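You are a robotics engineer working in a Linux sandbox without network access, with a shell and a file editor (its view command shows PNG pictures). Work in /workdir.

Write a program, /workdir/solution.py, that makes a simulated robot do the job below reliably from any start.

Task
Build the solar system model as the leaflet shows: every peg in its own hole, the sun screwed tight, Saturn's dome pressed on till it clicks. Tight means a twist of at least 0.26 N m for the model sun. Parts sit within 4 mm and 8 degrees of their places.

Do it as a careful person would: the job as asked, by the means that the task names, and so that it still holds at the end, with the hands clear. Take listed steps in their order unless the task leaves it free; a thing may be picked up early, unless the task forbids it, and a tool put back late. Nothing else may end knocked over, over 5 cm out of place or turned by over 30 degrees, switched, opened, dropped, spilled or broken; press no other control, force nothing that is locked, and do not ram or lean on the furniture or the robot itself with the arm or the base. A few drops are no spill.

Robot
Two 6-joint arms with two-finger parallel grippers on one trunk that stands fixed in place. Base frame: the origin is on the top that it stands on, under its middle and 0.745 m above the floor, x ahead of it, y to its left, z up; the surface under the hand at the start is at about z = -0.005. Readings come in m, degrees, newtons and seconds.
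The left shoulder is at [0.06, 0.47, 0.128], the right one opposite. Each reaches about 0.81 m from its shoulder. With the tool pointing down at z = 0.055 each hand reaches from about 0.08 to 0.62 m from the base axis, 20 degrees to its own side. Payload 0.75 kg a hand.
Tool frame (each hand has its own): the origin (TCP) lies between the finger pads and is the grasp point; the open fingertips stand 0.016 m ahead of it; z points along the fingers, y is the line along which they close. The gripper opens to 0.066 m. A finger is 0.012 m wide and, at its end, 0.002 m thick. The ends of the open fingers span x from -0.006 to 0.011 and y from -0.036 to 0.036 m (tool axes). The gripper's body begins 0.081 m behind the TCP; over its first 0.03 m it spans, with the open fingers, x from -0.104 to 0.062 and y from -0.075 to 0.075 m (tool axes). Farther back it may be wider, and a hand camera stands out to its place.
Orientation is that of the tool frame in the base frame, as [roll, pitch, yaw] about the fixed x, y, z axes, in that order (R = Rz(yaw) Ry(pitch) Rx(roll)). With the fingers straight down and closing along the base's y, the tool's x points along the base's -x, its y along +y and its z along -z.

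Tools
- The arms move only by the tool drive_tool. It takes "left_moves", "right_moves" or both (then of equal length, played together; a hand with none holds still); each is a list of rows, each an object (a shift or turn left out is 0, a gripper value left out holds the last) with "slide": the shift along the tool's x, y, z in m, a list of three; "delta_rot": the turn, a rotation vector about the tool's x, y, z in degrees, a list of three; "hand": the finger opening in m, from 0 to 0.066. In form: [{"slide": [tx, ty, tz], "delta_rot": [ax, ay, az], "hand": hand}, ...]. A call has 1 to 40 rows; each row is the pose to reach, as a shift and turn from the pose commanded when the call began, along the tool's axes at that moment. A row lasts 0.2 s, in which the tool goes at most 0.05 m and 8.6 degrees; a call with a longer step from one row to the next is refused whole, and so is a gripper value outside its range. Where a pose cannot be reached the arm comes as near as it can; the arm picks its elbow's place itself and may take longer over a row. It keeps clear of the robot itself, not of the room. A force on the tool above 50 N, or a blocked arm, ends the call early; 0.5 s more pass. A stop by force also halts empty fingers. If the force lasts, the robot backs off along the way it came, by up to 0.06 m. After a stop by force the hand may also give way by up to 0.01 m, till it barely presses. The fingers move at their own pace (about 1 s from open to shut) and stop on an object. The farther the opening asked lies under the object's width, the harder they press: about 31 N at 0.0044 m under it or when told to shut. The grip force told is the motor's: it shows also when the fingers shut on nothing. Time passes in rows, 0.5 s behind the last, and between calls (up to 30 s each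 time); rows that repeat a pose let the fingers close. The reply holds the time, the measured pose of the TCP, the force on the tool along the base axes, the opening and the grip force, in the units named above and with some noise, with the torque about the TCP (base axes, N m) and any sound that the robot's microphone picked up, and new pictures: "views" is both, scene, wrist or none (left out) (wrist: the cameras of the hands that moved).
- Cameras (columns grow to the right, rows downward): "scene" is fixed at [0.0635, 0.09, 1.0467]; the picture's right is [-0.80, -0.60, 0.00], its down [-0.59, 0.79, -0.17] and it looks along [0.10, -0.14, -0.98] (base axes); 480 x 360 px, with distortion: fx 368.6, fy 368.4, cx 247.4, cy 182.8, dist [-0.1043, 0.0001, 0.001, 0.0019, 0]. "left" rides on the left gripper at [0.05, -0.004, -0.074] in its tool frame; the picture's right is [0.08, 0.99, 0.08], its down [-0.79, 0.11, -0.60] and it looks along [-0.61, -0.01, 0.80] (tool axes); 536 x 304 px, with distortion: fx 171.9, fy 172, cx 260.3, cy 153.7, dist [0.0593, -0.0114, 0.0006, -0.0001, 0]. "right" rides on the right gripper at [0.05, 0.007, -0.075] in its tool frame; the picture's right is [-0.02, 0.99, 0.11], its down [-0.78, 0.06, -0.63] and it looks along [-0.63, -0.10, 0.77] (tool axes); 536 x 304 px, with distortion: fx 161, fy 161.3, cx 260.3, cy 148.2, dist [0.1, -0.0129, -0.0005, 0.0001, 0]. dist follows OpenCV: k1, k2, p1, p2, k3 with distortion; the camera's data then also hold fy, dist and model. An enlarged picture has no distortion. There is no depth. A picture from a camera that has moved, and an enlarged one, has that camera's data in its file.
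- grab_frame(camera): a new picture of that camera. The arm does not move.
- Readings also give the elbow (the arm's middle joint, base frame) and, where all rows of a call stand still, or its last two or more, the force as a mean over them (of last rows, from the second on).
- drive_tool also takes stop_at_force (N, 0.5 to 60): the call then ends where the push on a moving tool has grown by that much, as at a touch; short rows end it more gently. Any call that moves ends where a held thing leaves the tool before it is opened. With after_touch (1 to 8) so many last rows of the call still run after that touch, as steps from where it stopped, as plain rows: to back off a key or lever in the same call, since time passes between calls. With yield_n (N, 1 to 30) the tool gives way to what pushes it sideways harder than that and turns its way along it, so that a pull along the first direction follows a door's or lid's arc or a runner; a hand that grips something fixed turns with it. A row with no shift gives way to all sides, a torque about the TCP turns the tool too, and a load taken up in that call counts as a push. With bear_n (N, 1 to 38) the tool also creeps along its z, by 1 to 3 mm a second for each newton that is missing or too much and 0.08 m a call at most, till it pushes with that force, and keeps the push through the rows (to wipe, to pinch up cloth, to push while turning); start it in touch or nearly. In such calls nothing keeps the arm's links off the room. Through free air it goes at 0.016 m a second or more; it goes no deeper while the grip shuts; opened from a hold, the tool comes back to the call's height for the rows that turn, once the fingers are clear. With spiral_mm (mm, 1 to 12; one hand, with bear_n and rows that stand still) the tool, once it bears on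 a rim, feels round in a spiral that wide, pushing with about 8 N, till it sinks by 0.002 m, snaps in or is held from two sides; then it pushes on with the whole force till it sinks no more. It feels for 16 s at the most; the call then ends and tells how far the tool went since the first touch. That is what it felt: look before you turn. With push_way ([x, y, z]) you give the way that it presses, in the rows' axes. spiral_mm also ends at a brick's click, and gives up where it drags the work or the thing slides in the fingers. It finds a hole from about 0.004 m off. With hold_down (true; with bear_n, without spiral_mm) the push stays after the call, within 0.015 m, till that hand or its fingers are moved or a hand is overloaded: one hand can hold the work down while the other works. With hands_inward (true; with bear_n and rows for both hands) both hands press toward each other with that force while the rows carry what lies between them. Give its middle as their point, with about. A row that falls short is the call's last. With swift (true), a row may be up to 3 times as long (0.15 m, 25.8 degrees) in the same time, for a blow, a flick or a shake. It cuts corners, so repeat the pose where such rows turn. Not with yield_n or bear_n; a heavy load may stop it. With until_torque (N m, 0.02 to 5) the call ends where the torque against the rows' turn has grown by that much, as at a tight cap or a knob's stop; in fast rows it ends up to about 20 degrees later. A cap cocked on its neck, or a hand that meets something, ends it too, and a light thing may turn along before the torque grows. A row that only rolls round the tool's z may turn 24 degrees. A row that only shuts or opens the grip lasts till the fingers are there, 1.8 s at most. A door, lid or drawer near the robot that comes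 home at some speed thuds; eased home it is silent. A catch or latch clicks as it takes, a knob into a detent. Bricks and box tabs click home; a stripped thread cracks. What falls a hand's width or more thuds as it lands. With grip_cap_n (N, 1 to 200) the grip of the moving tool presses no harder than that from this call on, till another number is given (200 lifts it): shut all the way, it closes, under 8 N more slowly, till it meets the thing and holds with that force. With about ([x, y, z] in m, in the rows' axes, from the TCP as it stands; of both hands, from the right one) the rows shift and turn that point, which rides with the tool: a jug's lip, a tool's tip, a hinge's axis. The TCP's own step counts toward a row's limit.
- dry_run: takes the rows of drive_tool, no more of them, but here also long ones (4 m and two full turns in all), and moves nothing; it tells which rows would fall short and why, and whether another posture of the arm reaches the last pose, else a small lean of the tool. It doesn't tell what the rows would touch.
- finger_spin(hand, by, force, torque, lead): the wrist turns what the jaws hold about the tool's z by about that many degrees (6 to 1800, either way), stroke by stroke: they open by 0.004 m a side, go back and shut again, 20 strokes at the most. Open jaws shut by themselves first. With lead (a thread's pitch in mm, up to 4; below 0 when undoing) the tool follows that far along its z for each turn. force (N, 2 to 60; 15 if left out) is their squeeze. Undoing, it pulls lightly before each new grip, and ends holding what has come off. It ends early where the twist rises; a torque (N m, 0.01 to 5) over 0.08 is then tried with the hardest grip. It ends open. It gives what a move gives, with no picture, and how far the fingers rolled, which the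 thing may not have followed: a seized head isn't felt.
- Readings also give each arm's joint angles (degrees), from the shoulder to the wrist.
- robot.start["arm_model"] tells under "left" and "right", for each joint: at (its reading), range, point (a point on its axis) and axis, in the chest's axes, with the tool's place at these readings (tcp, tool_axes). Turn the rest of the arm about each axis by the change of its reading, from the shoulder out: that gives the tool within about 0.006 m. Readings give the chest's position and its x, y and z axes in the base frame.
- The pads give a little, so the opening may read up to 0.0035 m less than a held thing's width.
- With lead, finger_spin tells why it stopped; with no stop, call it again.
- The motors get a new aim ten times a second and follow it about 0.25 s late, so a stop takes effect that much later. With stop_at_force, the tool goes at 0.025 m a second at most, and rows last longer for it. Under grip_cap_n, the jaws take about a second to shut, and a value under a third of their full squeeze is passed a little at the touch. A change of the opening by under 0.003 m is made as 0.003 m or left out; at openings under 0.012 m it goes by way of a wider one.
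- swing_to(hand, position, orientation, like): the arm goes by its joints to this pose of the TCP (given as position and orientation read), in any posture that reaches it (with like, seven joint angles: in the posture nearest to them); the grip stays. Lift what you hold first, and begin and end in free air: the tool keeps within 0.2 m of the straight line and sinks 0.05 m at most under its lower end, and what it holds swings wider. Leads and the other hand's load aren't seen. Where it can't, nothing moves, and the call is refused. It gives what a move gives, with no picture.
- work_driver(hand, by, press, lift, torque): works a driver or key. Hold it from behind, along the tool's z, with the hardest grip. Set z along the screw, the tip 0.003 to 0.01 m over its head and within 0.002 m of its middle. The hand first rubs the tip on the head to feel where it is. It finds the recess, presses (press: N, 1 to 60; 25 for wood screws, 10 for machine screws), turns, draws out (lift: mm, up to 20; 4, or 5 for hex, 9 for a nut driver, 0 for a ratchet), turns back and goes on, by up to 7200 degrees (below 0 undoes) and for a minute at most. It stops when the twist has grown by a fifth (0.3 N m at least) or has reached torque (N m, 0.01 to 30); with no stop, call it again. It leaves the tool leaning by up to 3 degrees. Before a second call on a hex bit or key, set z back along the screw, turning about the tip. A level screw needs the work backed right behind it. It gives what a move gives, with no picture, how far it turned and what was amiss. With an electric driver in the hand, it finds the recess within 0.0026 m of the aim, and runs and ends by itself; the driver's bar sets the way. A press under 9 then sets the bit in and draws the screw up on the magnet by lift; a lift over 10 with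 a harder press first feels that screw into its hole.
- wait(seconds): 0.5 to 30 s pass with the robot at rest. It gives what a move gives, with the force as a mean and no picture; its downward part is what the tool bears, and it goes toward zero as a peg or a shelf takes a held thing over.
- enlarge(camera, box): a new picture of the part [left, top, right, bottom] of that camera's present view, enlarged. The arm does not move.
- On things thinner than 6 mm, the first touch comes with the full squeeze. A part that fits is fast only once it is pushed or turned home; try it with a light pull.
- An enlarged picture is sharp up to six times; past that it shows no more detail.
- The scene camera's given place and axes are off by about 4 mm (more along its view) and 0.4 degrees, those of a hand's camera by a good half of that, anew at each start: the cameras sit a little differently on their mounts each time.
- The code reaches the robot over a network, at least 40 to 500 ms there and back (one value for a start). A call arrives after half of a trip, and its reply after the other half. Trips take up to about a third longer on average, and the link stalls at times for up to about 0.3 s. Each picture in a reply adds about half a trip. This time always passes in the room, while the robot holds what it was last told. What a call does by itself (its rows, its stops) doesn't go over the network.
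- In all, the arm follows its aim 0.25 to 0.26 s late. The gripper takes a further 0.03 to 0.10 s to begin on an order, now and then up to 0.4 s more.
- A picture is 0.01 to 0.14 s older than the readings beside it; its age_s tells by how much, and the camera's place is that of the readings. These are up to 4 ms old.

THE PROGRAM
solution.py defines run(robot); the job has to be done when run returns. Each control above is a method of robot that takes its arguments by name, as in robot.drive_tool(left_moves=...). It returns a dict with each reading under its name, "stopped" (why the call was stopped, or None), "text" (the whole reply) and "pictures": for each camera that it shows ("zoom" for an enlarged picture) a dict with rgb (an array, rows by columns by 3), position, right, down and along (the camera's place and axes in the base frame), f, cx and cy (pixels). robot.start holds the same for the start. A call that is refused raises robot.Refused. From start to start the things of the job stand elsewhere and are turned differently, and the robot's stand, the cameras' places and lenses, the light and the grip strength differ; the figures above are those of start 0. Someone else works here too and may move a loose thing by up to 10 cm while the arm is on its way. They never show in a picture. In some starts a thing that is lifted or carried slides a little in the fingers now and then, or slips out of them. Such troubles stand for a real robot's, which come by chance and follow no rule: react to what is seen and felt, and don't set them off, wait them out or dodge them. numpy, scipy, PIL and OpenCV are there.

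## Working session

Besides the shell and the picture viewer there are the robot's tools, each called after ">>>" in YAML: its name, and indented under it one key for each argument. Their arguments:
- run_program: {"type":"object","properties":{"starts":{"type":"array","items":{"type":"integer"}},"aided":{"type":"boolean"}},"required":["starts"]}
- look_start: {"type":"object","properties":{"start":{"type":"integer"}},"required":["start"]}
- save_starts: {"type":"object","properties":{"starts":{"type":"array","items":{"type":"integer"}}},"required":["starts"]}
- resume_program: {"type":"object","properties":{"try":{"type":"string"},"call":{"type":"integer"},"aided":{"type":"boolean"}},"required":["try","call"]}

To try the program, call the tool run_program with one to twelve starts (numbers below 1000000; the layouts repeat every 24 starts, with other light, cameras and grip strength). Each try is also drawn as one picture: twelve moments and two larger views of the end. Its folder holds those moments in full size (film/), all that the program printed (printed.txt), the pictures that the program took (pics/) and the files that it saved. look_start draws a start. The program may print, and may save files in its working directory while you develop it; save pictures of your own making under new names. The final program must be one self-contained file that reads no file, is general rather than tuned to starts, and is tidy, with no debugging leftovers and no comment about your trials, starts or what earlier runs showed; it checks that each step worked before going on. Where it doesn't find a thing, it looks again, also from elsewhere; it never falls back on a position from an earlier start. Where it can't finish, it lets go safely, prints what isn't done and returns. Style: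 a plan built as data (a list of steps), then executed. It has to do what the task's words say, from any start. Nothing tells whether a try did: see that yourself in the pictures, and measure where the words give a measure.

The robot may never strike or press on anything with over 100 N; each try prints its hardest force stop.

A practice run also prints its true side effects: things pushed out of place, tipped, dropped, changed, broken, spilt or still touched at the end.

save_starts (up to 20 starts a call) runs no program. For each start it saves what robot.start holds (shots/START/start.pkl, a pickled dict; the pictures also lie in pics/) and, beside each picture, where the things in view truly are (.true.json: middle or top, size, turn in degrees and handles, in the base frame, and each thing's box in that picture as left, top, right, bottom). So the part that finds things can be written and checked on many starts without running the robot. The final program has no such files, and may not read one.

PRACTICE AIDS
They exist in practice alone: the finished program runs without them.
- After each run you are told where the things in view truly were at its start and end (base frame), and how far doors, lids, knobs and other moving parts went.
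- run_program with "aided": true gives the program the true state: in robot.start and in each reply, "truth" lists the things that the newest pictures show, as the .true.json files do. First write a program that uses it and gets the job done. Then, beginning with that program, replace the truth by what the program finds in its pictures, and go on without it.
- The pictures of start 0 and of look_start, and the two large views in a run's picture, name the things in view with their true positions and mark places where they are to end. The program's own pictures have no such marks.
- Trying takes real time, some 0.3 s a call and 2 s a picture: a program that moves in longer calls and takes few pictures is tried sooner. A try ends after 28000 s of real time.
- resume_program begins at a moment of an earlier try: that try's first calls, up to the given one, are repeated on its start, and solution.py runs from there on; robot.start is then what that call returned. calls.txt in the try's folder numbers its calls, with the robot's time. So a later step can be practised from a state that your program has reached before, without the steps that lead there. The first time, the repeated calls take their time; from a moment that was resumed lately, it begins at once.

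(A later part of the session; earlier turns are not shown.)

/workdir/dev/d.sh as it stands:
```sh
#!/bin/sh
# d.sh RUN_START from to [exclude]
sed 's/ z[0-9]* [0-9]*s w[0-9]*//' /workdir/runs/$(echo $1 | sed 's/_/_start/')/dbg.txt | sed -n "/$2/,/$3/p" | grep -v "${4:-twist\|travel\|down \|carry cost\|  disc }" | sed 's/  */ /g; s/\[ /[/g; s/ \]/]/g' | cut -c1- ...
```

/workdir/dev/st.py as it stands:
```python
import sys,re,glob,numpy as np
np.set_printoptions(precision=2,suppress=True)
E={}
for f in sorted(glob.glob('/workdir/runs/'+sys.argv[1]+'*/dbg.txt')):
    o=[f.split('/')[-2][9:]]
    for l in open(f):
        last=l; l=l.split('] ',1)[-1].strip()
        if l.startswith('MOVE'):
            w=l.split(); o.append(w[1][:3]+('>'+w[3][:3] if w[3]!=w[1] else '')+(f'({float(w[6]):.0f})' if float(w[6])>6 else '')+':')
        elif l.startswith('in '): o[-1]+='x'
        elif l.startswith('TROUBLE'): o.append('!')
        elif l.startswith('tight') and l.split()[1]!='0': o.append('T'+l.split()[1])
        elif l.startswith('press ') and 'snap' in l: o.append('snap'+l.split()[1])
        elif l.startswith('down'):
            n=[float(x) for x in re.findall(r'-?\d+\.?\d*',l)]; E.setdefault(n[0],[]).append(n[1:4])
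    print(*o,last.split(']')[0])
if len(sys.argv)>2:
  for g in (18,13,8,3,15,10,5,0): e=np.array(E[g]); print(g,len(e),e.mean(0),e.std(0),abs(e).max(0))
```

>>> run_program:
  starts: [91,94,86,96,98,99,100,101,102,103,104,105]

```text
start 91: the program ran to its end; ended at 1554 s after 973 calls; force stops 0; side effects: none; picture: runs/022_start91/film.png
truly, at the start (base frame, m): model mercury middle [0.11, -0.16, 0.017], turned -153.0 degrees; model venus middle [0.371, 0.227, 0.025], turned -121.0 degrees; model earth middle [0.158, -0.173, 0.026], turned 46.0 degrees; model mars middle [0.296, 0.287, 0.018], turned -167.0 degrees; model jupiter middle [0.322, 0.125, 0.033], turned -100.0 degrees; saturn bowl middle [0.339, -0.224, 0.027], turned -23.0 degrees; model uranus middle [0.192, 0.141, 0.028], turned 36.0 degrees; model neptune middle [0.474, 0.229, 0.022], turned 55.0 degrees; model moon middle [0.147, 0.303, 0.017], turned -100.0 degrees; saturn ring middle [0.273, -0.317, 0.011], turned 102.0 degrees; model sun middle [0.414, -0.244, 0.018], turned 23.0 degrees; saturn dome middle [0.354, -0.322, 0.021], turned -94.0 degrees; orbit disc middle [0.294, -0.058, 0.013], turned -94.0 degrees; cream work board middle [0.294, -0.058, 0.004], turned -94.0 degrees; solar system leaflet middle [0.564, -0.092, 0.125], turned -95.0 degrees; pink t-shirt middle [0.294, -0.534, 0.024], its own corners (two of the hem, then the upper outer ends) [[0.294, -0.613, -0.007], [0.29, -0.541, -0.007], [0.395, -0.491, -0.007], [0.214, -0.584, -0.007]], the middle of its top edge [0.322, -0.452, -0.003], 20% lying open
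truly, at the end (base frame, m): model mercury middle [0.253, -0.042, 0.028], turned -147.0 degrees; model venus middle [0.263, -0.104, 0.03], turned -96.0 degrees; model earth middle [0.277, -0.002, 0.031], turned -163.0 degrees; model mars middle [0.224, -0.079, 0.029], turned -69.0 degrees; model jupiter middle [0.35, -0.005, 0.038], turned 169.0 degrees; saturn bowl middle [0.349, -0.128, 0.032], turned -34.0 degrees; model uranus middle [0.276, -0.155, 0.033], turned 71.0 degrees; model neptune middle [0.395, -0.061, 0.033], turned 72.0 degrees; saturn ring middle [0.349, -0.128, 0.053], turned -56.0 degrees; model sun middle [0.293, -0.061, 0.046], turned -27.0 degrees; saturn dome middle [0.349, -0.128, 0.065], turned -126.0 degrees; pink t-shirt middle [0.294, -0.534, 0.024], its own corners (two of the hem, then the upper outer ends) [[0.294, -0.613, -0.007], [0.29, -0.541, -0.007], [0.395, -0.491, -0.007], [0.214, -0.584, -0.007]], the middle of its top edge [0.322, -0.452, -0.003], 20% lying open; orbit disc middle [0.293, -0.061, 0.013], turned -95.0 degrees
The model is built.

start 94: the program ran to its end; ended at 969 s after 770 calls; force stops 0; side effects: none; picture: runs/022_start94/film.png
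truly, at the start (base frame, m): model mercury middle [0.251, 0.273, 0.027], turned -38.0 degrees; model venus middle [0.296, 0.261, 0.029], turned 169.0 degrees; model earth middle [0.158, -0.073, 0.024], turned -112.0 degrees; model mars middle [0.211, -0.215, 0.028], turned -84.0 degrees; model jupiter middle [0.42, 0.211, 0.037], turned -167.0 degrees; saturn bowl middle [0.319, -0.218, 0.031], turned -71.0 degrees; model uranus middle [0.145, 0.058, 0.026], turned 74.0 degrees; model neptune middle [0.317, 0.211, 0.032], turned 35.0 degrees; model moon middle [0.153, 0.233, 0.026], turned -15.0 degrees; saturn ring middle [0.326, -0.295, 0.015], turned 103.0 degrees; model sun middle [0.408, -0.231, 0.031], turned -118.0 degrees; saturn dome middle [0.408, -0.288, 0.025], turned -85.0 degrees; orbit disc middle [0.308, -0.034, 0.016], turned -85.0 degrees; cream work board middle [0.308, -0.034, 0.008], turned -85.0 degrees; pink t-shirt middle [0.38, -0.504, 0.027], its own corners (two of the hem, then the upper outer ends) [[0.392, -0.582, -0.003], [0.377, -0.511, -0.004], [0.474, -0.446, -0.004], [0.308, -0.565, -0.004]], the middle of its top edge [0.395, -0.419, 0.0], 20% lying open; solar system leaflet middle [0.56, -0.016, 0.128], turned -86.0 degrees
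truly, at the end (base frame, m): model mercury middle [0.265, -0.025, 0.031], turned 86.0 degrees; model venus middle [0.285, -0.085, 0.034], turned -144.0 degrees; model earth middle [0.282, 0.02, 0.035], turned -87.0 degrees; model mars middle [0.243, -0.067, 0.033], turned 125.0 degrees; model jupiter middle [0.354, 0.03, 0.042], turned 148.0 degrees; model uranus middle [0.308, -0.132, 0.037], turned 80.0 degrees; model neptune middle [0.409, -0.019, 0.036], turned -70.0 degrees; model moon middle [0.245, 0.029, 0.031], turned 107.0 degrees; saturn ring middle [0.375, -0.093, 0.056], turned 58.0 degrees; model sun middle [0.308, -0.036, 0.05], turned 62.0 degrees; saturn dome middle [0.375, -0.093, 0.069], turned -96.0 degrees; pink t-shirt middle [0.38, -0.504, 0.027], its own corners (two of the hem, then the upper outer ends) [[0.392, -0.582, -0.003], [0.377, -0.511, -0.004], [0.474, -0.446, -0.004], [0.308, -0.565, -0.004]], the middle of its top edge [0.395, -0.419, 0.0], 20% lying open
The model is built.

start 86: the program ran to its end; ended at 1161 s after 866 calls; force stops 0; side effects: none; picture: runs/022_start86/film.png
truly, at the start (base frame, m): model mercury middle [0.207, -0.096, 0.03], turned 138.0 degrees; model venus middle [0.192, -0.225, 0.032], turned -135.0 degrees; model earth middle [0.327, 0.307, 0.033], turned 47.0 degrees; model mars middle [0.404, 0.387, 0.025], turned -163.0 degrees; model jupiter middle [0.472, 0.298, 0.04], turned 166.0 degrees; saturn bowl middle [0.358, -0.103, 0.034], turned 169.0 degrees; model uranus middle [0.359, 0.205, 0.036], turned -91.0 degrees; model neptune middle [0.255, 0.273, 0.035], turned -2.0 degrees; model moon middle [0.144, 0.354, 0.023], turned -121.0 degrees; saturn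 ring middle [0.318, -0.215, 0.018], turned -75.0 degrees; model sun middle [0.485, -0.115, 0.02], turned -7.0 degrees; saturn dome middle [0.4, -0.22, 0.028], turned -93.0 degrees; orbit disc middle [0.339, 0.047, 0.02], turned -93.0 degrees; cream work board middle [0.339, 0.047, 0.011], turned -93.0 degrees; solar system leaflet middle [0.608, -0.012, 0.131], turned -94.0 degrees; pink t-shirt middle [0.34, -0.429, 0.03], its own corners (two of the hem, then the upper outer ends) [[0.34, -0.508, 0.0], [0.336, -0.435, 0.0], [0.441, -0.385, 0.0], [0.26, -0.479, 0.0]], the middle of its top edge [0.368, -0.346, 0.003], 20% lying open
truly, at the end (base frame, m): model mercury middle [0.296, 0.068, 0.035], turned -160.0 degrees; model venus middle [0.309, 0.006, 0.037], turned 129.0 degrees; model earth middle [0.319, 0.11, 0.038], turned 118.0 degrees; model mars middle [0.269, 0.029, 0.036], turned -92.0 degrees; model jupiter middle [0.391, 0.112, 0.045], turned 80.0 degrees; saturn bowl middle [0.398, -0.014, 0.039], turned 44.0 degrees; model uranus middle [0.325, -0.045, 0.04], turned -35.0 degrees; model neptune middle [0.441, 0.055, 0.04], turned 40.0 degrees; model moon middle [0.284, 0.124, 0.034], turned -125.0 degrees; saturn ring middle [0.398, -0.015, 0.06], turned -130.0 degrees; model sun middle [0.338, 0.051, 0.054], turned 90.0 degrees; saturn dome middle [0.398, -0.015, 0.073], turned -154.0 degrees; pink t-shirt middle [0.34, -0.429, 0.03], its own corners (two of the hem, then the upper outer ends) [[0.34, -0.508, 0.0], [0.336, -0.435, 0.0], [0.441, -0.385, 0.0], [0.26, -0.479, 0.0]], the middle of its top edge [0.368, -0.346, 0.003], 20% lying open
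Trouble: the bowl is not where it was
The model is built.

start 96: the program ran to its end; ended at 1093 s after 819 calls; force stops 0; side effects: none; picture: runs/022_start96/film.png
truly, at the start (base frame, m): model mercury middle [0.19, -0.337, 0.026], turned 104.0 degrees; model venus middle [0.37, 0.319, 0.022], turned -45.0 degrees; model earth middle [0.111, -0.192, 0.023], turned -79.0 degrees; model mars middle [0.457, 0.118, 0.021], turned 122.0 degrees; model jupiter middle [0.338, 0.204, 0.035], turned 69.0 degrees; saturn bowl middle [0.307, -0.221, 0.03], turned -39.0 degrees; model uranus middle [0.175, 0.168, 0.025], turned -103.0 degrees; model neptune middle [0.438, 0.28, 0.025], turned 164.0 degrees; saturn ring middle [0.301, -0.314, 0.014], turned 70.0 degrees; model sun middle [0.386, -0.261, 0.03], turned 131.0 degrees; saturn dome middle [0.381, -0.316, 0.024], turned -91.0 degrees; orbit disc middle [0.312, -0.06, 0.016], turned -91.0 degrees; cream work board middle [0.312, -0.06, 0.007], turned -91.0 degrees; solar system leaflet middle [0.581, -0.066, 0.128], turned -91.0 degrees; pink t-shirt middle [0.331, -0.535, 0.027], its own corners (two of the hem, then the upper outer ends) [[0.334, -0.614, -0.003], [0.327, -0.542, -0.004], [0.431, -0.488, -0.004], [0.253, -0.588, -0.004]], the middle of its top edge [0.356, -0.452, 0.0], 20% lying open
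truly, at the end (base frame, m): model mercury middle [0.271, -0.045, 0.03], turned -72.0 degrees; model venus middle [0.284, -0.105, 0.033], turned 168.0 degrees; model earth middle [0.292, -0.003, 0.033], turned 59.0 degrees; model mars middle [0.245, -0.083, 0.032], turned 108.0 degrees; model jupiter middle [0.363, -0.002, 0.04], turned 110.0 degrees; saturn bowl middle [0.37, -0.124, 0.034], turned -74.0 degrees; model uranus middle [0.301, -0.153, 0.036], turned -59.0 degrees; model neptune middle [0.411, -0.055, 0.035], turned 46.0 degrees; saturn ring middle [0.369, -0.125, 0.055], turned 22.0 degrees; model sun middle [0.311, -0.061, 0.048], turned 172.0 degrees; saturn dome middle [0.369, -0.125, 0.067], turned -94.0 degrees; pink t-shirt middle [0.331, -0.535, 0.027], its own corners (two of the hem, then the upper outer ends) [[0.334, -0.614, -0.003], [0.327, -0.542, -0.004], [0.431, -0.488, -0.004], [0.253, -0.588, -0.004]], the middle of its top edge [0.356, -0.452, 0.0], 20% lying open; orbit disc middle [0.311, -0.061, 0.016], turned -91.0 degrees
The model is built.

start 98: the program ran to its end; ended at 631 s after 423 calls; force stops 0; side effects: none; picture: runs/022_start98/film.png
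truly, at the start (base frame, m): model mercury middle [0.067, -0.033, 0.023], turned 110.0 degrees; model venus middle [0.418, 0.307, 0.032], turned 101.0 degrees; model earth middle [0.18, -0.097, 0.027], turned 128.0 degrees; model mars middle [0.341, 0.361, 0.008], turned -140.0 degrees; model jupiter middle [0.487, 0.413, 0.034], turned 23.0 degrees; saturn bowl middle [0.325, -0.151, 0.034], turned 52.0 degrees; model uranus middle [0.138, 0.163, 0.029], turned 129.0 degrees; model neptune middle [0.458, 0.345, 0.035], turned -43.0 degrees; model moon middle [0.25, 0.304, 0.029], turned 102.0 degrees; saturn ring middle [0.317, -0.231, 0.017], turned -113.0 degrees; model sun middle [0.391, -0.137, 0.033], turned 148.0 degrees; saturn dome middle [0.4, -0.239, 0.028], turned -96.0 degrees; orbit disc middle [0.35, 0.037, 0.019], turned -96.0 degrees; cream work board middle [0.35, 0.037, 0.01], turned -96.0 degrees; solar system leaflet middle [0.617, 0.003, 0.13], turned -94.0 degrees; pink t-shirt middle [0.329, -0.439, 0.029], its own corners (two of the hem, then the upper outer ends) [[0.325, -0.518, -0.001], [0.324, -0.445, -0.002], [0.432, -0.4, -0.002], [0.247, -0.485, -0.002]], the middle of its top edge [0.361, -0.358, 0.002], 20% lying open
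truly, at the end (base frame, m): model mercury middle [0.067, -0.033, 0.023], turned 110.0 degrees; model venus middle [0.319, -0.007, 0.037], turned 41.0 degrees; model earth middle [0.18, -0.097, 0.027], turned 128.0 degrees; model mars middle [0.338, 0.362, 0.008], turned -41.0 degrees; model jupiter middle [0.487, 0.413, 0.034], turned 23.0 degrees; saturn bowl middle [0.325, -0.151, 0.034], turned 52.0 degrees; model uranus middle [0.138, 0.163, 0.029], turned 129.0 degrees; model neptune middle [0.456, 0.345, 0.035], turned -43.0 degrees; model moon middle [0.25, 0.304, 0.029], turned 102.0 degrees; saturn ring middle [0.318, -0.231, 0.017], turned -113.0 degrees; model sun middle [0.352, 0.037, 0.053], turned 64.0 degrees; saturn dome middle [0.4, -0.239, 0.028], turned -96.0 degrees; pink t-shirt middle [0.329, -0.439, 0.029], its own corners (two of the hem, then the upper outer ends) [[0.325, -0.518, -0.001], [0.324, -0.445, -0.002], [0.432, -0.4, -0.002], [0.247, -0.485, -0.002]], the middle of its top edge [0.361, -0.358, 0.002], 20% lying open
Trouble: there is no free way for the hand
Trouble: there is no free way for the hand
Trouble: there is no free way for the hand
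Trouble: there is no free way for the hand
Trouble: there is no free way for the hand
Not done: fit mercury, fit mars, fit moon, fit earth, fit neptune, fit uranus, fit jupiter, fit bowl, fit ring, fit dome, click dome, review model

start 99: the program ran to its end; ended at 1283 s after 812 calls; force stops 0; side effects: none; picture: runs/022_start99/film.png
truly, at the start (base frame, m): model mercury middle [0.132, -0.216, 0.024], turned 24.0 degrees; model venus middle [0.335, 0.247, 0.026], turned 163.0 degrees; model earth middle [0.207, -0.244, 0.033], turned -151.0 degrees; model mars middle [0.435, 0.049, 0.031], turned 152.0 degrees; model jupiter middle [0.322, 0.067, 0.04], turned 2.0 degrees; saturn bowl middle [0.298, -0.28, 0.034], turned -57.0 degrees; model uranus middle [0.165, 0.129, 0.029], turned -46.0 degrees; model neptune middle [0.44, 0.132, 0.035], turned -73.0 degrees; model moon middle [0.221, 0.184, 0.029], turned -62.0 degrees; saturn ring middle [0.291, -0.358, 0.018], turned -106.0 degrees; model sun middle [0.37, -0.298, 0.034], turned -138.0 degrees; saturn dome middle [0.375, -0.365, 0.028], turned -11.0 degrees; orbit disc middle [0.317, -0.094, 0.02], turned -95.0 degrees; cream work board middle [0.317, -0.094, 0.011], turned -95.0 degrees; pink t-shirt middle [0.31, -0.57, 0.03], its own corners (two of the hem, then the upper outer ends) [[0.308, -0.649, -0.001], [0.305, -0.577, -0.001], [0.412, -0.529, -0.001], [0.229, -0.619, -0.001]], the middle of its top edge [0.339, -0.488, 0.003], 20% lying open; solar system leaflet middle [0.572, -0.126, 0.131], turned -94.0 degrees
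truly, at the end (base frame, m): model mercury middle [0.277, -0.074, 0.035], turned 178.0 degrees; model venus middle [0.287, -0.138, 0.037], turned -170.0 degrees; model earth middle [0.302, -0.032, 0.038], turned -2.0 degrees; model mars middle [0.248, -0.112, 0.036], turned 135.0 degrees; model jupiter middle [0.376, -0.037, 0.045], turned 24.0 degrees; saturn bowl middle [0.375, -0.163, 0.039], turned -96.0 degrees; model uranus middle [0.3, -0.189, 0.04], turned -23.0 degrees; model neptune middle [0.422, -0.095, 0.04], turned -148.0 degrees; model moon middle [0.268, -0.017, 0.034], turned 31.0 degrees; saturn ring middle [0.375, -0.163, 0.06], turned 88.0 degrees; model sun middle [0.318, -0.094, 0.054], turned 91.0 degrees; saturn dome middle [0.375, -0.163, 0.073], turned -27.0 degrees; pink t-shirt middle [0.31, -0.57, 0.03], its own corners (two of the hem, then the upper outer ends) [[0.308, -0.649, -0.001], [0.305, -0.577, -0.001], [0.412, -0.529, -0.001], [0.229, -0.619, -0.001]], the middle of its top edge [0.339, -0.488, 0.003], 20% lying open; orbit disc middle [0.318, -0.094, 0.02], turned -96.0 degrees; cream work board middle [0.317, -0.094, 0.011], turned -95.0 degrees; jacket middle [-0.062, 0.721, 0.32], turned 0.0 degrees
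The model is built.

start 100: the program ran to its end; ended at 1288 s after 812 calls; force stops 0; side effects: none; picture: runs/022_start100/film.png
truly, at the start (base frame, m): model mercury middle [0.161, -0.286, 0.023], turned 160.0 degrees; model venus middle [0.343, 0.201, 0.031], turned -51.0 degrees; model earth middle [0.173, -0.219, 0.026], turned 177.0 degrees; model mars middle [0.296, 0.3, 0.024], turned -174.0 degrees; model jupiter middle [0.307, -0.209, 0.039], turned 28.0 degrees; saturn bowl middle [0.449, 0.154, 0.033], turned -48.0 degrees; model uranus middle [0.129, 0.024, 0.029], turned -75.0 degrees; model moon middle [0.203, 0.197, 0.028], turned 173.0 degrees; saturn ring middle [0.303, -0.303, 0.017], turned 73.0 degrees; model sun middle [0.372, -0.25, 0.033], turned 160.0 degrees; saturn dome middle [0.384, -0.306, 0.027], turned -92.0 degrees; orbit disc middle [0.316, -0.045, 0.019], turned -92.0 degrees; cream work board middle [0.316, -0.045, 0.01], turned -92.0 degrees; solar system leaflet middle [0.586, -0.029, 0.131], turned -92.0 degrees; pink t-shirt middle [0.332, -0.521, 0.03], its own corners (two of the hem, then the upper outer ends) [[0.334, -0.6, -0.001], [0.328, -0.527, -0.001], [0.432, -0.474, -0.001], [0.253, -0.573, -0.001]], the middle of its top edge [0.357, -0.438, 0.003], 20% lying open
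truly, at the end (base frame, m): model mercury middle [0.275, -0.035, 0.034], turned -39.0 degrees; model venus middle [0.287, -0.096, 0.036], turned -18.0 degrees; model earth middle [0.296, 0.007, 0.037], turned 20.0 degrees; model mars middle [0.248, -0.074, 0.035], turned -84.0 degrees; model jupiter middle [0.369, 0.008, 0.044], turned 120.0 degrees; saturn bowl middle [0.375, -0.115, 0.038], turned -37.0 degrees; model uranus middle [0.304, -0.146, 0.039], turned -89.0 degrees; model neptune middle [0.417, -0.047, 0.039], turned 66.0 degrees; model moon middle [0.262, 0.02, 0.033], turned -72.0 degrees; saturn ring middle [0.375, -0.115, 0.059], turned 24.0 degrees; model sun middle [0.315, -0.052, 0.052], turned 48.0 degrees; saturn dome middle [0.375, -0.115, 0.071], turned 148.0 degrees; pink t-shirt middle [0.332, -0.521, 0.03], its own corners (two of the hem, then the upper outer ends) [[0.334, -0.6, -0.001], [0.328, -0.527, -0.001], [0.432, -0.474, -0.001], [0.253, -0.573, -0.001]], the middle of its top edge [0.357, -0.438, 0.003], 20% lying open
The model is built.

start 101: the program ran to its end; ended at 1052 s after 776 calls; force stops 0; side effects: none; picture: runs/022_start101/film.png
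truly, at the start (base frame, m): model mercury middle [0.157, 0.224, 0.025], turned 104.0 degrees; model venus middle [0.364, 0.097, 0.028], turned -59.0 degrees; model earth middle [0.112, -0.091, 0.023], turned -23.0 degrees; model mars middle [0.42, 0.269, 0.021], turned 179.0 degrees; model jupiter middle [0.266, -0.245, 0.035], turned -36.0 degrees; saturn bowl middle [0.241, 0.225, 0.029], turned 50.0 degrees; model uranus middle [0.375, 0.238, 0.031], turned -172.0 degrees; model neptune middle [0.14, 0.153, 0.03], turned 124.0 degrees; model moon middle [0.221, -0.278, 0.025], turned -168.0 degrees; saturn ring middle [0.269, -0.321, 0.014], turned -85.0 degrees; model sun middle [0.376, -0.244, 0.022], turned -74.0 degrees; saturn dome middle [0.348, -0.318, 0.024], turned -88.0 degrees; orbit disc middle [0.266, -0.067, 0.016], turned -88.0 degrees; solar system leaflet middle [0.528, -0.101, 0.128], turned -88.0 degrees; cream work board middle [0.266, -0.067, 0.007], turned -88.0 degrees
truly, at the end (base frame, m): model mercury middle [0.226, -0.059, 0.03], turned -142.0 degrees; model venus middle [0.242, -0.118, 0.032], turned -102.0 degrees; model earth middle [0.245, -0.017, 0.033], turned 152.0 degrees; model mars middle [0.202, -0.098, 0.031], turned 99.0 degrees; model jupiter middle [0.315, -0.012, 0.04], turned -120.0 degrees; saturn bowl middle [0.329, -0.132, 0.034], turned 97.0 degrees; model uranus middle [0.261, -0.166, 0.035], turned 101.0 degrees; model neptune middle [0.366, -0.061, 0.035], turned -171.0 degrees; model moon middle [0.21, -0.006, 0.029], turned 43.0 degrees; saturn ring middle [0.329, -0.131, 0.054], turned -118.0 degrees; model sun middle [0.267, -0.073, 0.048], turned 11.0 degrees; saturn dome middle [0.329, -0.132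, 0.066], turned 153.0 degrees; pink t-shirt middle [0.31, -0.541, 0.027], its own corners (two of the hem, then the upper outer ends) [[0.317, -0.62, -0.004], [0.306, -0.548, -0.004], [0.407, -0.489, -0.004], [0.235, -0.598, -0.004]], the middle of its top edge [0.33, -0.456, 0.0], 20% lying open; orbit disc middle [0.267, -0.073, 0.016], turned -88.0 degrees; solar system leaflet middle [0.528, -0.101, 0.128], turned -88.0 degrees
The model is built.

start 102: the program ran to its end; ended at 955 s after 747 calls; force stops 0; side effects: none; picture: runs/022_start102/film.png
truly, at the start (base frame, m): model mercury middle [0.314, 0.333, 0.028], turned -44.0 degrees; model venus middle [0.428, 0.205, 0.03], turned 8.0 degrees; model earth middle [0.169, -0.114, 0.025], turned -104.0 degrees; model mars middle [0.207, -0.259, 0.029], turned -157.0 degrees; model jupiter middle [0.399, 0.37, 0.032], turned -66.0 degrees; saturn bowl middle [0.308, -0.117, 0.032], turned -30.0 degrees; model uranus middle [0.178, 0.186, 0.028], turned -39.0 degrees; model neptune middle [0.445, 0.305, 0.033], turned 55.0 degrees; model moon middle [0.233, 0.378, 0.021], turned -30.0 degrees; saturn ring middle [0.307, -0.231, 0.016], turned -81.0 degrees; model sun middle [0.455, -0.157, 0.023], turned -14.0 degrees; saturn dome middle [0.39, -0.234, 0.026], turned -93.0 degrees; orbit disc middle [0.324, 0.031, 0.018], turned -93.0 degrees; cream work board middle [0.324, 0.031, 0.009], turned -93.0 degrees; solar system leaflet middle [0.597, 0.026, 0.129], turned -92.0 degrees; pink t-shirt middle [0.333, -0.444, 0.028], its own corners (two of the hem, then the upper outer ends) [[0.334, -0.524, -0.002], [0.328, -0.451, -0.002], [0.433, -0.4, -0.003], [0.253,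 -0.496, -0.003]], the middle of its top edge [0.359, -0.362, 0.001], 20% lying open
truly, at the end (base frame, m): model mercury middle [0.284, 0.048, 0.033], turned 57.0 degrees; model venus middle [0.297, -0.013, 0.035], turned -1.0 degrees; model earth middle [0.307, 0.091, 0.036], turned -76.0 degrees; model mars middle [0.257, 0.01, 0.034], turned 97.0 degrees; model jupiter middle [0.38, 0.091, 0.043], turned -76.0 degrees; saturn bowl middle [0.385, -0.033, 0.037], turned -63.0 degrees; model uranus middle [0.313, -0.064, 0.038], turned 103.0 degrees; model neptune middle [0.428, 0.036, 0.038], turned -74.0 degrees; model moon middle [0.272, 0.104, 0.032], turned 169.0 degrees; saturn ring middle [0.385, -0.033, 0.058], turned -137.0 degrees; model sun middle [0.325, 0.032, 0.051], turned -129.0 degrees; saturn dome middle [0.385, -0.033, 0.07], turned -114.0 degrees; pink t-shirt middle [0.333, -0.444, 0.028], its own corners (two of the hem, then the upper outer ends) [[0.334, -0.524, -0.002], [0.328, -0.451, -0.002], [0.433, -0.4, -0.003], [0.253, -0.496, -0.003]], the middle of its top edge [0.359, -0.362, 0.001], 20% lying open
The model is built.

start 103: the program ran to its end; ended at 1050 s after 806 calls; force stops 0; side effects: none; picture: runs/022_start103/film.png
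truly, at the start (base frame, m): model mercury middle [0.153, -0.342, 0.018], turned -121.0 degrees; model venus middle [0.418, 0.139, 0.027], turned -25.0 degrees; model earth middle [0.249, -0.21, 0.027], turned 59.0 degrees; model mars middle [0.478, 0.186, 0.02], turned 101.0 degrees; model jupiter middle [0.346, 0.245, 0.035], turned -100.0 degrees; saturn bowl middle [0.311, -0.233, 0.028], turned -124.0 degrees; model uranus middle [0.267, 0.136, 0.03], turned 18.0 degrees; model neptune middle [0.431, 0.224, 0.029], turned 74.0 degrees; model moon middle [0.252, 0.235, 0.023], turned 0.0 degrees; saturn ring middle [0.302, -0.337, 0.012], turned -99.0 degrees; model sun middle [0.435, -0.226, 0.02], turned 31.0 degrees; saturn dome middle [0.386, -0.34, 0.022], turned -92.0 degrees; orbit disc middle [0.315, -0.07, 0.014], turned -92.0 degrees; cream work board middle [0.315, -0.07, 0.005], turned -92.0 degrees; solar system leaflet middle [0.584, -0.136, 0.125], turned -92.0 degrees; pink t-shirt middle [0.33, -0.545, 0.024], its own corners (two of the hem, then the upper outer ends) [[0.333, -0.625, -0.006], [0.326, -0.552, -0.007], [0.43, -0.499, -0.007], [0.252, -0.598, -0.007]], the middle of its top edge [0.356, -0.462, -0.003], 20% lying open
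truly, at the end (base frame, m): model mercury middle [0.271, -0.058, 0.029], turned -36.0 degrees; model venus middle [0.284, -0.121, 0.032], turned -125.0 degrees; model earth middle [0.294, -0.014, 0.032], turned -118.0 degrees; model mars middle [0.244, -0.098, 0.03], turned 113.0 degrees; model jupiter middle [0.369, -0.014, 0.04], turned -59.0 degrees; saturn bowl middle [0.374, -0.142, 0.033], turned -147.0 degrees; model uranus middle [0.301, -0.172, 0.035], turned 55.0 degrees; model neptune middle [0.418, -0.069, 0.034], turned -26.0 degrees; model moon middle [0.258, -0.001, 0.028], turned 97.0 degrees; saturn ring middle [0.372, -0.143, 0.055], turned 101.0 degrees; model sun middle [0.313, -0.075, 0.048], turned -145.0 degrees; saturn dome middle [0.372, -0.143, 0.067], turned 153.0 degrees; pink t-shirt middle [0.33, -0.545, 0.024], its own corners (two of the hem, then the upper outer ends) [[0.333, -0.625, -0.006], [0.326, -0.552, -0.007], [0.43, -0.499, -0.007], [0.252, -0.598, -0.007]], the middle of its top edge [0.356, -0.462, -0.003], 20% lying open; orbit disc middle [0.313, -0.075, 0.014], turned -92.0 degrees
The model is built.

start 104: the program ran to its end; ended at 1042 s after 805 calls; force stops 0; side effects: none; picture: runs/022_start104/film.png
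truly, at the start (base frame, m): model mercury middle [0.25, -0.221, 0.024], turned 60.0 degrees; model venus middle [0.349, 0.282, 0.027], turned -171.0 degrees; model earth middle [0.185, -0.146, 0.022], turned 3.0 degrees; model mars middle [0.382, 0.319, 0.02], turned -159.0 degrees; model jupiter middle [0.484, -0.23, 0.034], turned -167.0 degrees; saturn bowl middle [0.341, 0.115, 0.028], turned -2.0 degrees; model uranus middle [0.157, 0.094, 0.024], turned 116.0 degrees; model neptune middle [0.435, 0.309, 0.023], turned -161.0 degrees; model moon middle [0.252, 0.237, 0.023], turned -27.0 degrees; saturn ring middle [0.353, -0.29, 0.012], turned -95.0 degrees; model sun middle [0.412, -0.221, 0.028], turned -47.0 degrees; saturn dome middle [0.434, -0.28, 0.022], turned -83.0 degrees; orbit disc middle [0.327, -0.032, 0.014], turned -83.0 degrees; cream work board middle [0.327, -0.032, 0.006], turned -83.0 degrees; solar system leaflet middle [0.6, -0.016, 0.126], turned -84.0 degrees; pink t-shirt middle [0.414, -0.5, 0.025], its own corners (two of the hem, then the upper outer ends) [[0.428, -0.578, -0.005], [0.411, -0.508, -0.006], [0.506, -0.44, -0.006], [0.344, -0.564, -0.006]], the middle of its top edge [0.427, -0.414, -0.002], 20% lying open
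truly, at the end (base frame, m): model mercury middle [0.281, -0.027, 0.029], turned 120.0 degrees; model venus middle [0.303, -0.085, 0.031], turned -138.0 degrees; model earth middle [0.297, 0.018, 0.032], turned -115.0 degrees; model mars middle [0.26, -0.068, 0.03], turned -87.0 degrees; model jupiter middle [0.368, 0.03, 0.039], turned -132.0 degrees; saturn bowl middle [0.393, -0.091, 0.033], turned 45.0 degrees; model uranus middle [0.327, -0.132, 0.034], turned 143.0 degrees; model neptune middle [0.424, -0.017, 0.034], turned -142.0 degrees; model moon middle [0.26, 0.025, 0.028], turned 66.0 degrees; saturn ring middle [0.392, -0.091, 0.054], turned -136.0 degrees; model sun middle [0.324, -0.037, 0.047], turned 119.0 degrees; saturn dome middle [0.393, -0.091, 0.066], turned -82.0 degrees; pink t-shirt middle [0.414, -0.5, 0.025], its own corners (two of the hem, then the upper outer ends) [[0.428, -0.578, -0.005], [0.411, -0.508, -0.006], [0.506, -0.44, -0.006], [0.344, -0.564, -0.006]], the middle of its top edge [0.427, -0.414, -0.002], 20% lying open
The model is built.

start 105: the program ran to its end; ended at 1000 s after 765 calls; force stops 0; side effects: none; picture: runs/022_start105/film.png
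truly, at the start (base frame, m): model mercury middle [0.205, -0.249, 0.023], turned 103.0 degrees; model venus middle [0.286, 0.186, 0.025], turned -97.0 degrees; model earth middle [0.167, -0.284, 0.02], turned -55.0 degrees; model mars middle [0.388, 0.153, 0.024], turned 107.0 degrees; model jupiter middle [0.255, 0.124, 0.033], turned -126.0 degrees; saturn bowl middle [0.297, -0.187, 0.027], turned -66.0 degrees; model uranus middle [0.165, 0.117, 0.028], turned -112.0 degrees; model neptune middle [0.357, 0.178, 0.028], turned -113.0 degrees; model moon middle [0.155, 0.276, 0.001], turned -2.0 degrees; saturn ring middle [0.311, -0.284, 0.011], turned 77.0 degrees; model sun middle [0.433, -0.198, 0.018], turned 1.0 degrees; saturn dome middle [0.391, -0.276, 0.021], turned -85.0 degrees; orbit disc middle [0.291, -0.026, 0.013], turned -85.0 degrees; cream work board middle [0.291, -0.026, 0.005], turned -85.0 degrees; solar system leaflet middle [0.561, -0.018, 0.125], turned -82.0 degrees; pink t-shirt middle [0.366, -0.496, 0.024], its own corners (two of the hem, then the upper outer ends) [[0.378, -0.575, -0.006], [0.363, -0.504, -0.007], [0.459, -0.438, -0.007], [0.295, -0.558, -0.007]], the middle of its top edge [0.381, -0.411, -0.003], 20% lying open
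truly, at the end (base frame, m): model mercury middle [0.249, -0.021, 0.028], turned -69.0 degrees; model venus middle [0.269, -0.08, 0.03], turned 160.0 degrees; model earth middle [0.266, 0.023, 0.031], turned 137.0 degrees; model mars middle [0.227, -0.062, 0.029], turned 99.0 degrees; model jupiter middle [0.338, 0.032, 0.038], turned -103.0 degrees; saturn bowl middle [0.358, -0.089, 0.032], turned -67.0 degrees; model uranus middle [0.291, -0.127, 0.033], turned -104.0 degrees; model neptune middle [0.392, -0.016, 0.033], turned 138.0 degrees; model moon middle [0.23, 0.031, 0.027], turned 44.0 degrees; saturn ring middle [0.358, -0.089, 0.052], turned 25.0 degrees; model sun middle [0.292, -0.033, 0.046], turned 3.0 degrees; saturn dome middle [0.358, -0.089, 0.065], turned 153.0 degrees; pink t-shirt middle [0.366, -0.496, 0.024], its own corners (two of the hem, then the upper outer ends) [[0.378, -0.575, -0.006], [0.363, -0.504, -0.007], [0.459, -0.438, -0.007], [0.295, -0.558, -0.007]], the middle of its top edge [0.381, -0.411, -0.003], 20% lying open
The model is built.
```

```bash
cd /workdir && python3 dev/st.py 022 | cut -c1-260; grep -c "NO TRACK" runs/022*/dbg.txt | grep -v ":0"
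```

```text
100 sun:x T0.56 ven:x mer:xxx mar:x moo:x ear:x nep:xxx ura:x jup:x bow(9):xxx rin:x dom:x snap8 [812 z285 1288s w1921
101 sun(6):x T0.79 ven:x mer:x mar:x moo:x ear:x nep:x ura>jup:x ura:x jup:x bow(7):x rin:x dom:x snap16 [776 z291 1052s w1683
102 sun:x T0.85 ven:x mer:x mar:x moo:x ear:x nep:x ura:x jup:x bow:x rin:x dom:x snap12 [747 z271 955s w1563
103 sun:x T0.57 ven(6):x mer:x mar:x moo:x ear:x nep:x ura:xx jup:x bow:x rin:x dom:x snap20 [806 z289 1050s w1689
104 sun:x T0.67 ven:x mer:x mar:xx moo:x ear:xxx nep:x ura:x jup:x bow:x rin:x dom:x snap24 [805 z279 1042s w1708
105 sun:x T0.6 ven:x mer:x mar:x moo(7):x ear:x nep:x ura:x jup:x bow:x rin:x dom:x snap8 [765 z275 1000s w1537
86 sun(19):x T0.78 ven:x mer:x mar:x moo:x ear:x nep:x ura:x jup:x bow: ! bow>Non(15): bow:xx rin:x dom:x snap8 [866 z339 1161s w1822
91 sun:x T0.66 ven:x mer:x mar:xx moo:xx ear:x nep:x ura:x jup:x bow:x rin:x dom:x snap24 [973 z429 1554s w2062
94 sun:x T0.78 ven:x mer:x mar:xx moo:x ear:x nep:x ura:x jup:x bow:x rin:x dom:x snap8 [770 z277 969s w1575
96 sun:x T0.89 ven:x mer:x mar:x moo:x ear:x nep:x ura:xxx jup:x bow:x rin:x dom:x snap12 [819 z297 1093s w1674
98 sun:xx T0.81 ven:xx mer: ! mer: ! mer: ! mer: ! mer: ! [423 z197 631s w1005
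99 sun:x T0.64 ven(8):x mer:x mar:x moo:xxx ear:x nep(6):x ura:x jup:x bow:x rin:x dom:x snap24 [812 z293 1283s w1883
runs/022_start100/dbg.txt:2
```

```bash
cd /workdir && W=200 sh dev/d.sh 022_98 "STEP fit mercury" "TROUBLE" xxx | head -8; grep -h "found\|STEP" runs/022_start91/dbg.txt | cut -c1-480 | grep -B1 found;  W=170 sh dev/d.sh 022_100 "STEP fit bowl" "STEP fit ring" "down"
```

```text
[421] STEP fit mercury
[421] MOVE mercury to mercury left cost 5.9 direct 5.9 tilt 20 axis in tool [-0.2696 0.2079 -0.9403] [-1. 0. 12.]
[421] travel [80.1 -37.3 79.6] level [897.5 897.5] cost 2.069 leeway -34
[421] TROUBLE there is no free way for the hand
[421] STEP fit mercury
[421] MOVE mercury to mercury left cost 5.9 direct 5.9 tilt 20 axis in tool [-0.2696 0.2079 -0.9403] [-1. 0. 12.]
[421] travel [80.1 -37.3 79.6] level [897.5 897.5] cost 2.069 leeway -34
[421] TROUBLE there is no free way for the hand
[0 z0 0s w0] STEP survey table
[189 z161 217s w491] found earth[154, -172, 43] t0 m0.93 neptune[468, 232, 39] t0 m0.90 ring[269, -315, 11] t0 m0.92 sun[406, -244, 22] t54 m0.93 dome[350, -320, 15] t0 m0.88 jupiter[316, 128, 48] t0 m0.87 uranus[186, 143, 45] t0 m0.86 mercury[106, -158, 35] t0 m0.87 bowl[335, -222, 46] t0 m0.81 mars[290, 289, 36] t0 m0.86 venus[364, 229, 43] t0 m0.74
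--
[487 z207 758s w1151] STEP fit moon
[655 z347 962s w1390] found earth[154, -172, 43] t0 m0.93 neptune[468, 232, 39] t0 m0.90 moon[141, 304, 35] t0 m0.92 uranus[186, 143, 45] t0 m0.90 ring[269, -315, 11] t0 m0.91 dome[350, -320, 15] t0 m0.87 jupiter[316, 127, 48] t0 m0.89 bowl[335, -222, 46] t0 m0.78
[661] STEP fit bowl
[661] MOVE bowl to bowl left cost 8.7 direct 8.7 tilt 32 axis in tool [-0.5299 -0. -0.848] [2. 0. 8.]
[661] travel [280. -450. 220.] level [119.6 220.] cost 0.12 leeway 26
[663] travel [444.2 176.5 89.] level [220.1 94.2] cost 0.094 leeway 30
[666] see bowl [-1.7 -0.7 0.2] foot [-1.8 -0.5 0.2] tilt 0.3 match 0.8
[672] shut 0.0309 0.0321 [-1.1, 1.8, 3.9]
[674] load [0.6 -0. 7.2] moved [-0.1 -0. -0.1] foot [-0.5 -0.6 0.2] match 0.75 0.0309
[674] carry cost 7.2
[674] travel [371.3 -111.5 108.4] level [146.9 146.9] cost 0.147 leeway 4
[678] disc [-0.1 0.3 -0.4] [-0.09 0.08 0.03]
[679] load [1.2 0.1 7.8] moved [0.6 0.1 0.6] foot [0. 0.3 1.] match 0.8 0.0309
[686] in 0 [1.9 -2.3 -1.] of 13.4 [4.7, -6.7, 7.0]
[689] NO TRACK
[690] load [0.6 -0.3 7.] moved [-0.6 -0.4 -0.7] foot [1.4 -0.6 -2.1] match 0.83 0.0309
[697] in 1 [1. -1.9 -0.6] of 13.4 [2.5, -6.2, 6.0]
[700] NO TRACK
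[701] load [0.8 -0. 7.1] moved [0.1 0.3 0.1] foot [1.6 0.2 -0.9] match 0.86 0.0309
[708] >> drive_tool stopped in row 3 (left hand): it sank and bears again, or is held from two sides; the commanded pose is now the measured one | the left tool went sinc
[708] spiral [1.6 -2.6 -14.1] [-2.0, 3.3, 0.4]
[708] in 2 [1.6 -2.6 -14.1] of 13.4 [-2.0, 3.3, 0.4]
[712] disc [0.2 -0.2 0.] [-0.01 0.09 -0.04]
[713] see bowl [-0.1 1.2 -0.3] foot [0.2 0.9 -0.3] tilt 0.4 match 0.73
[713] STEP fit ring
```

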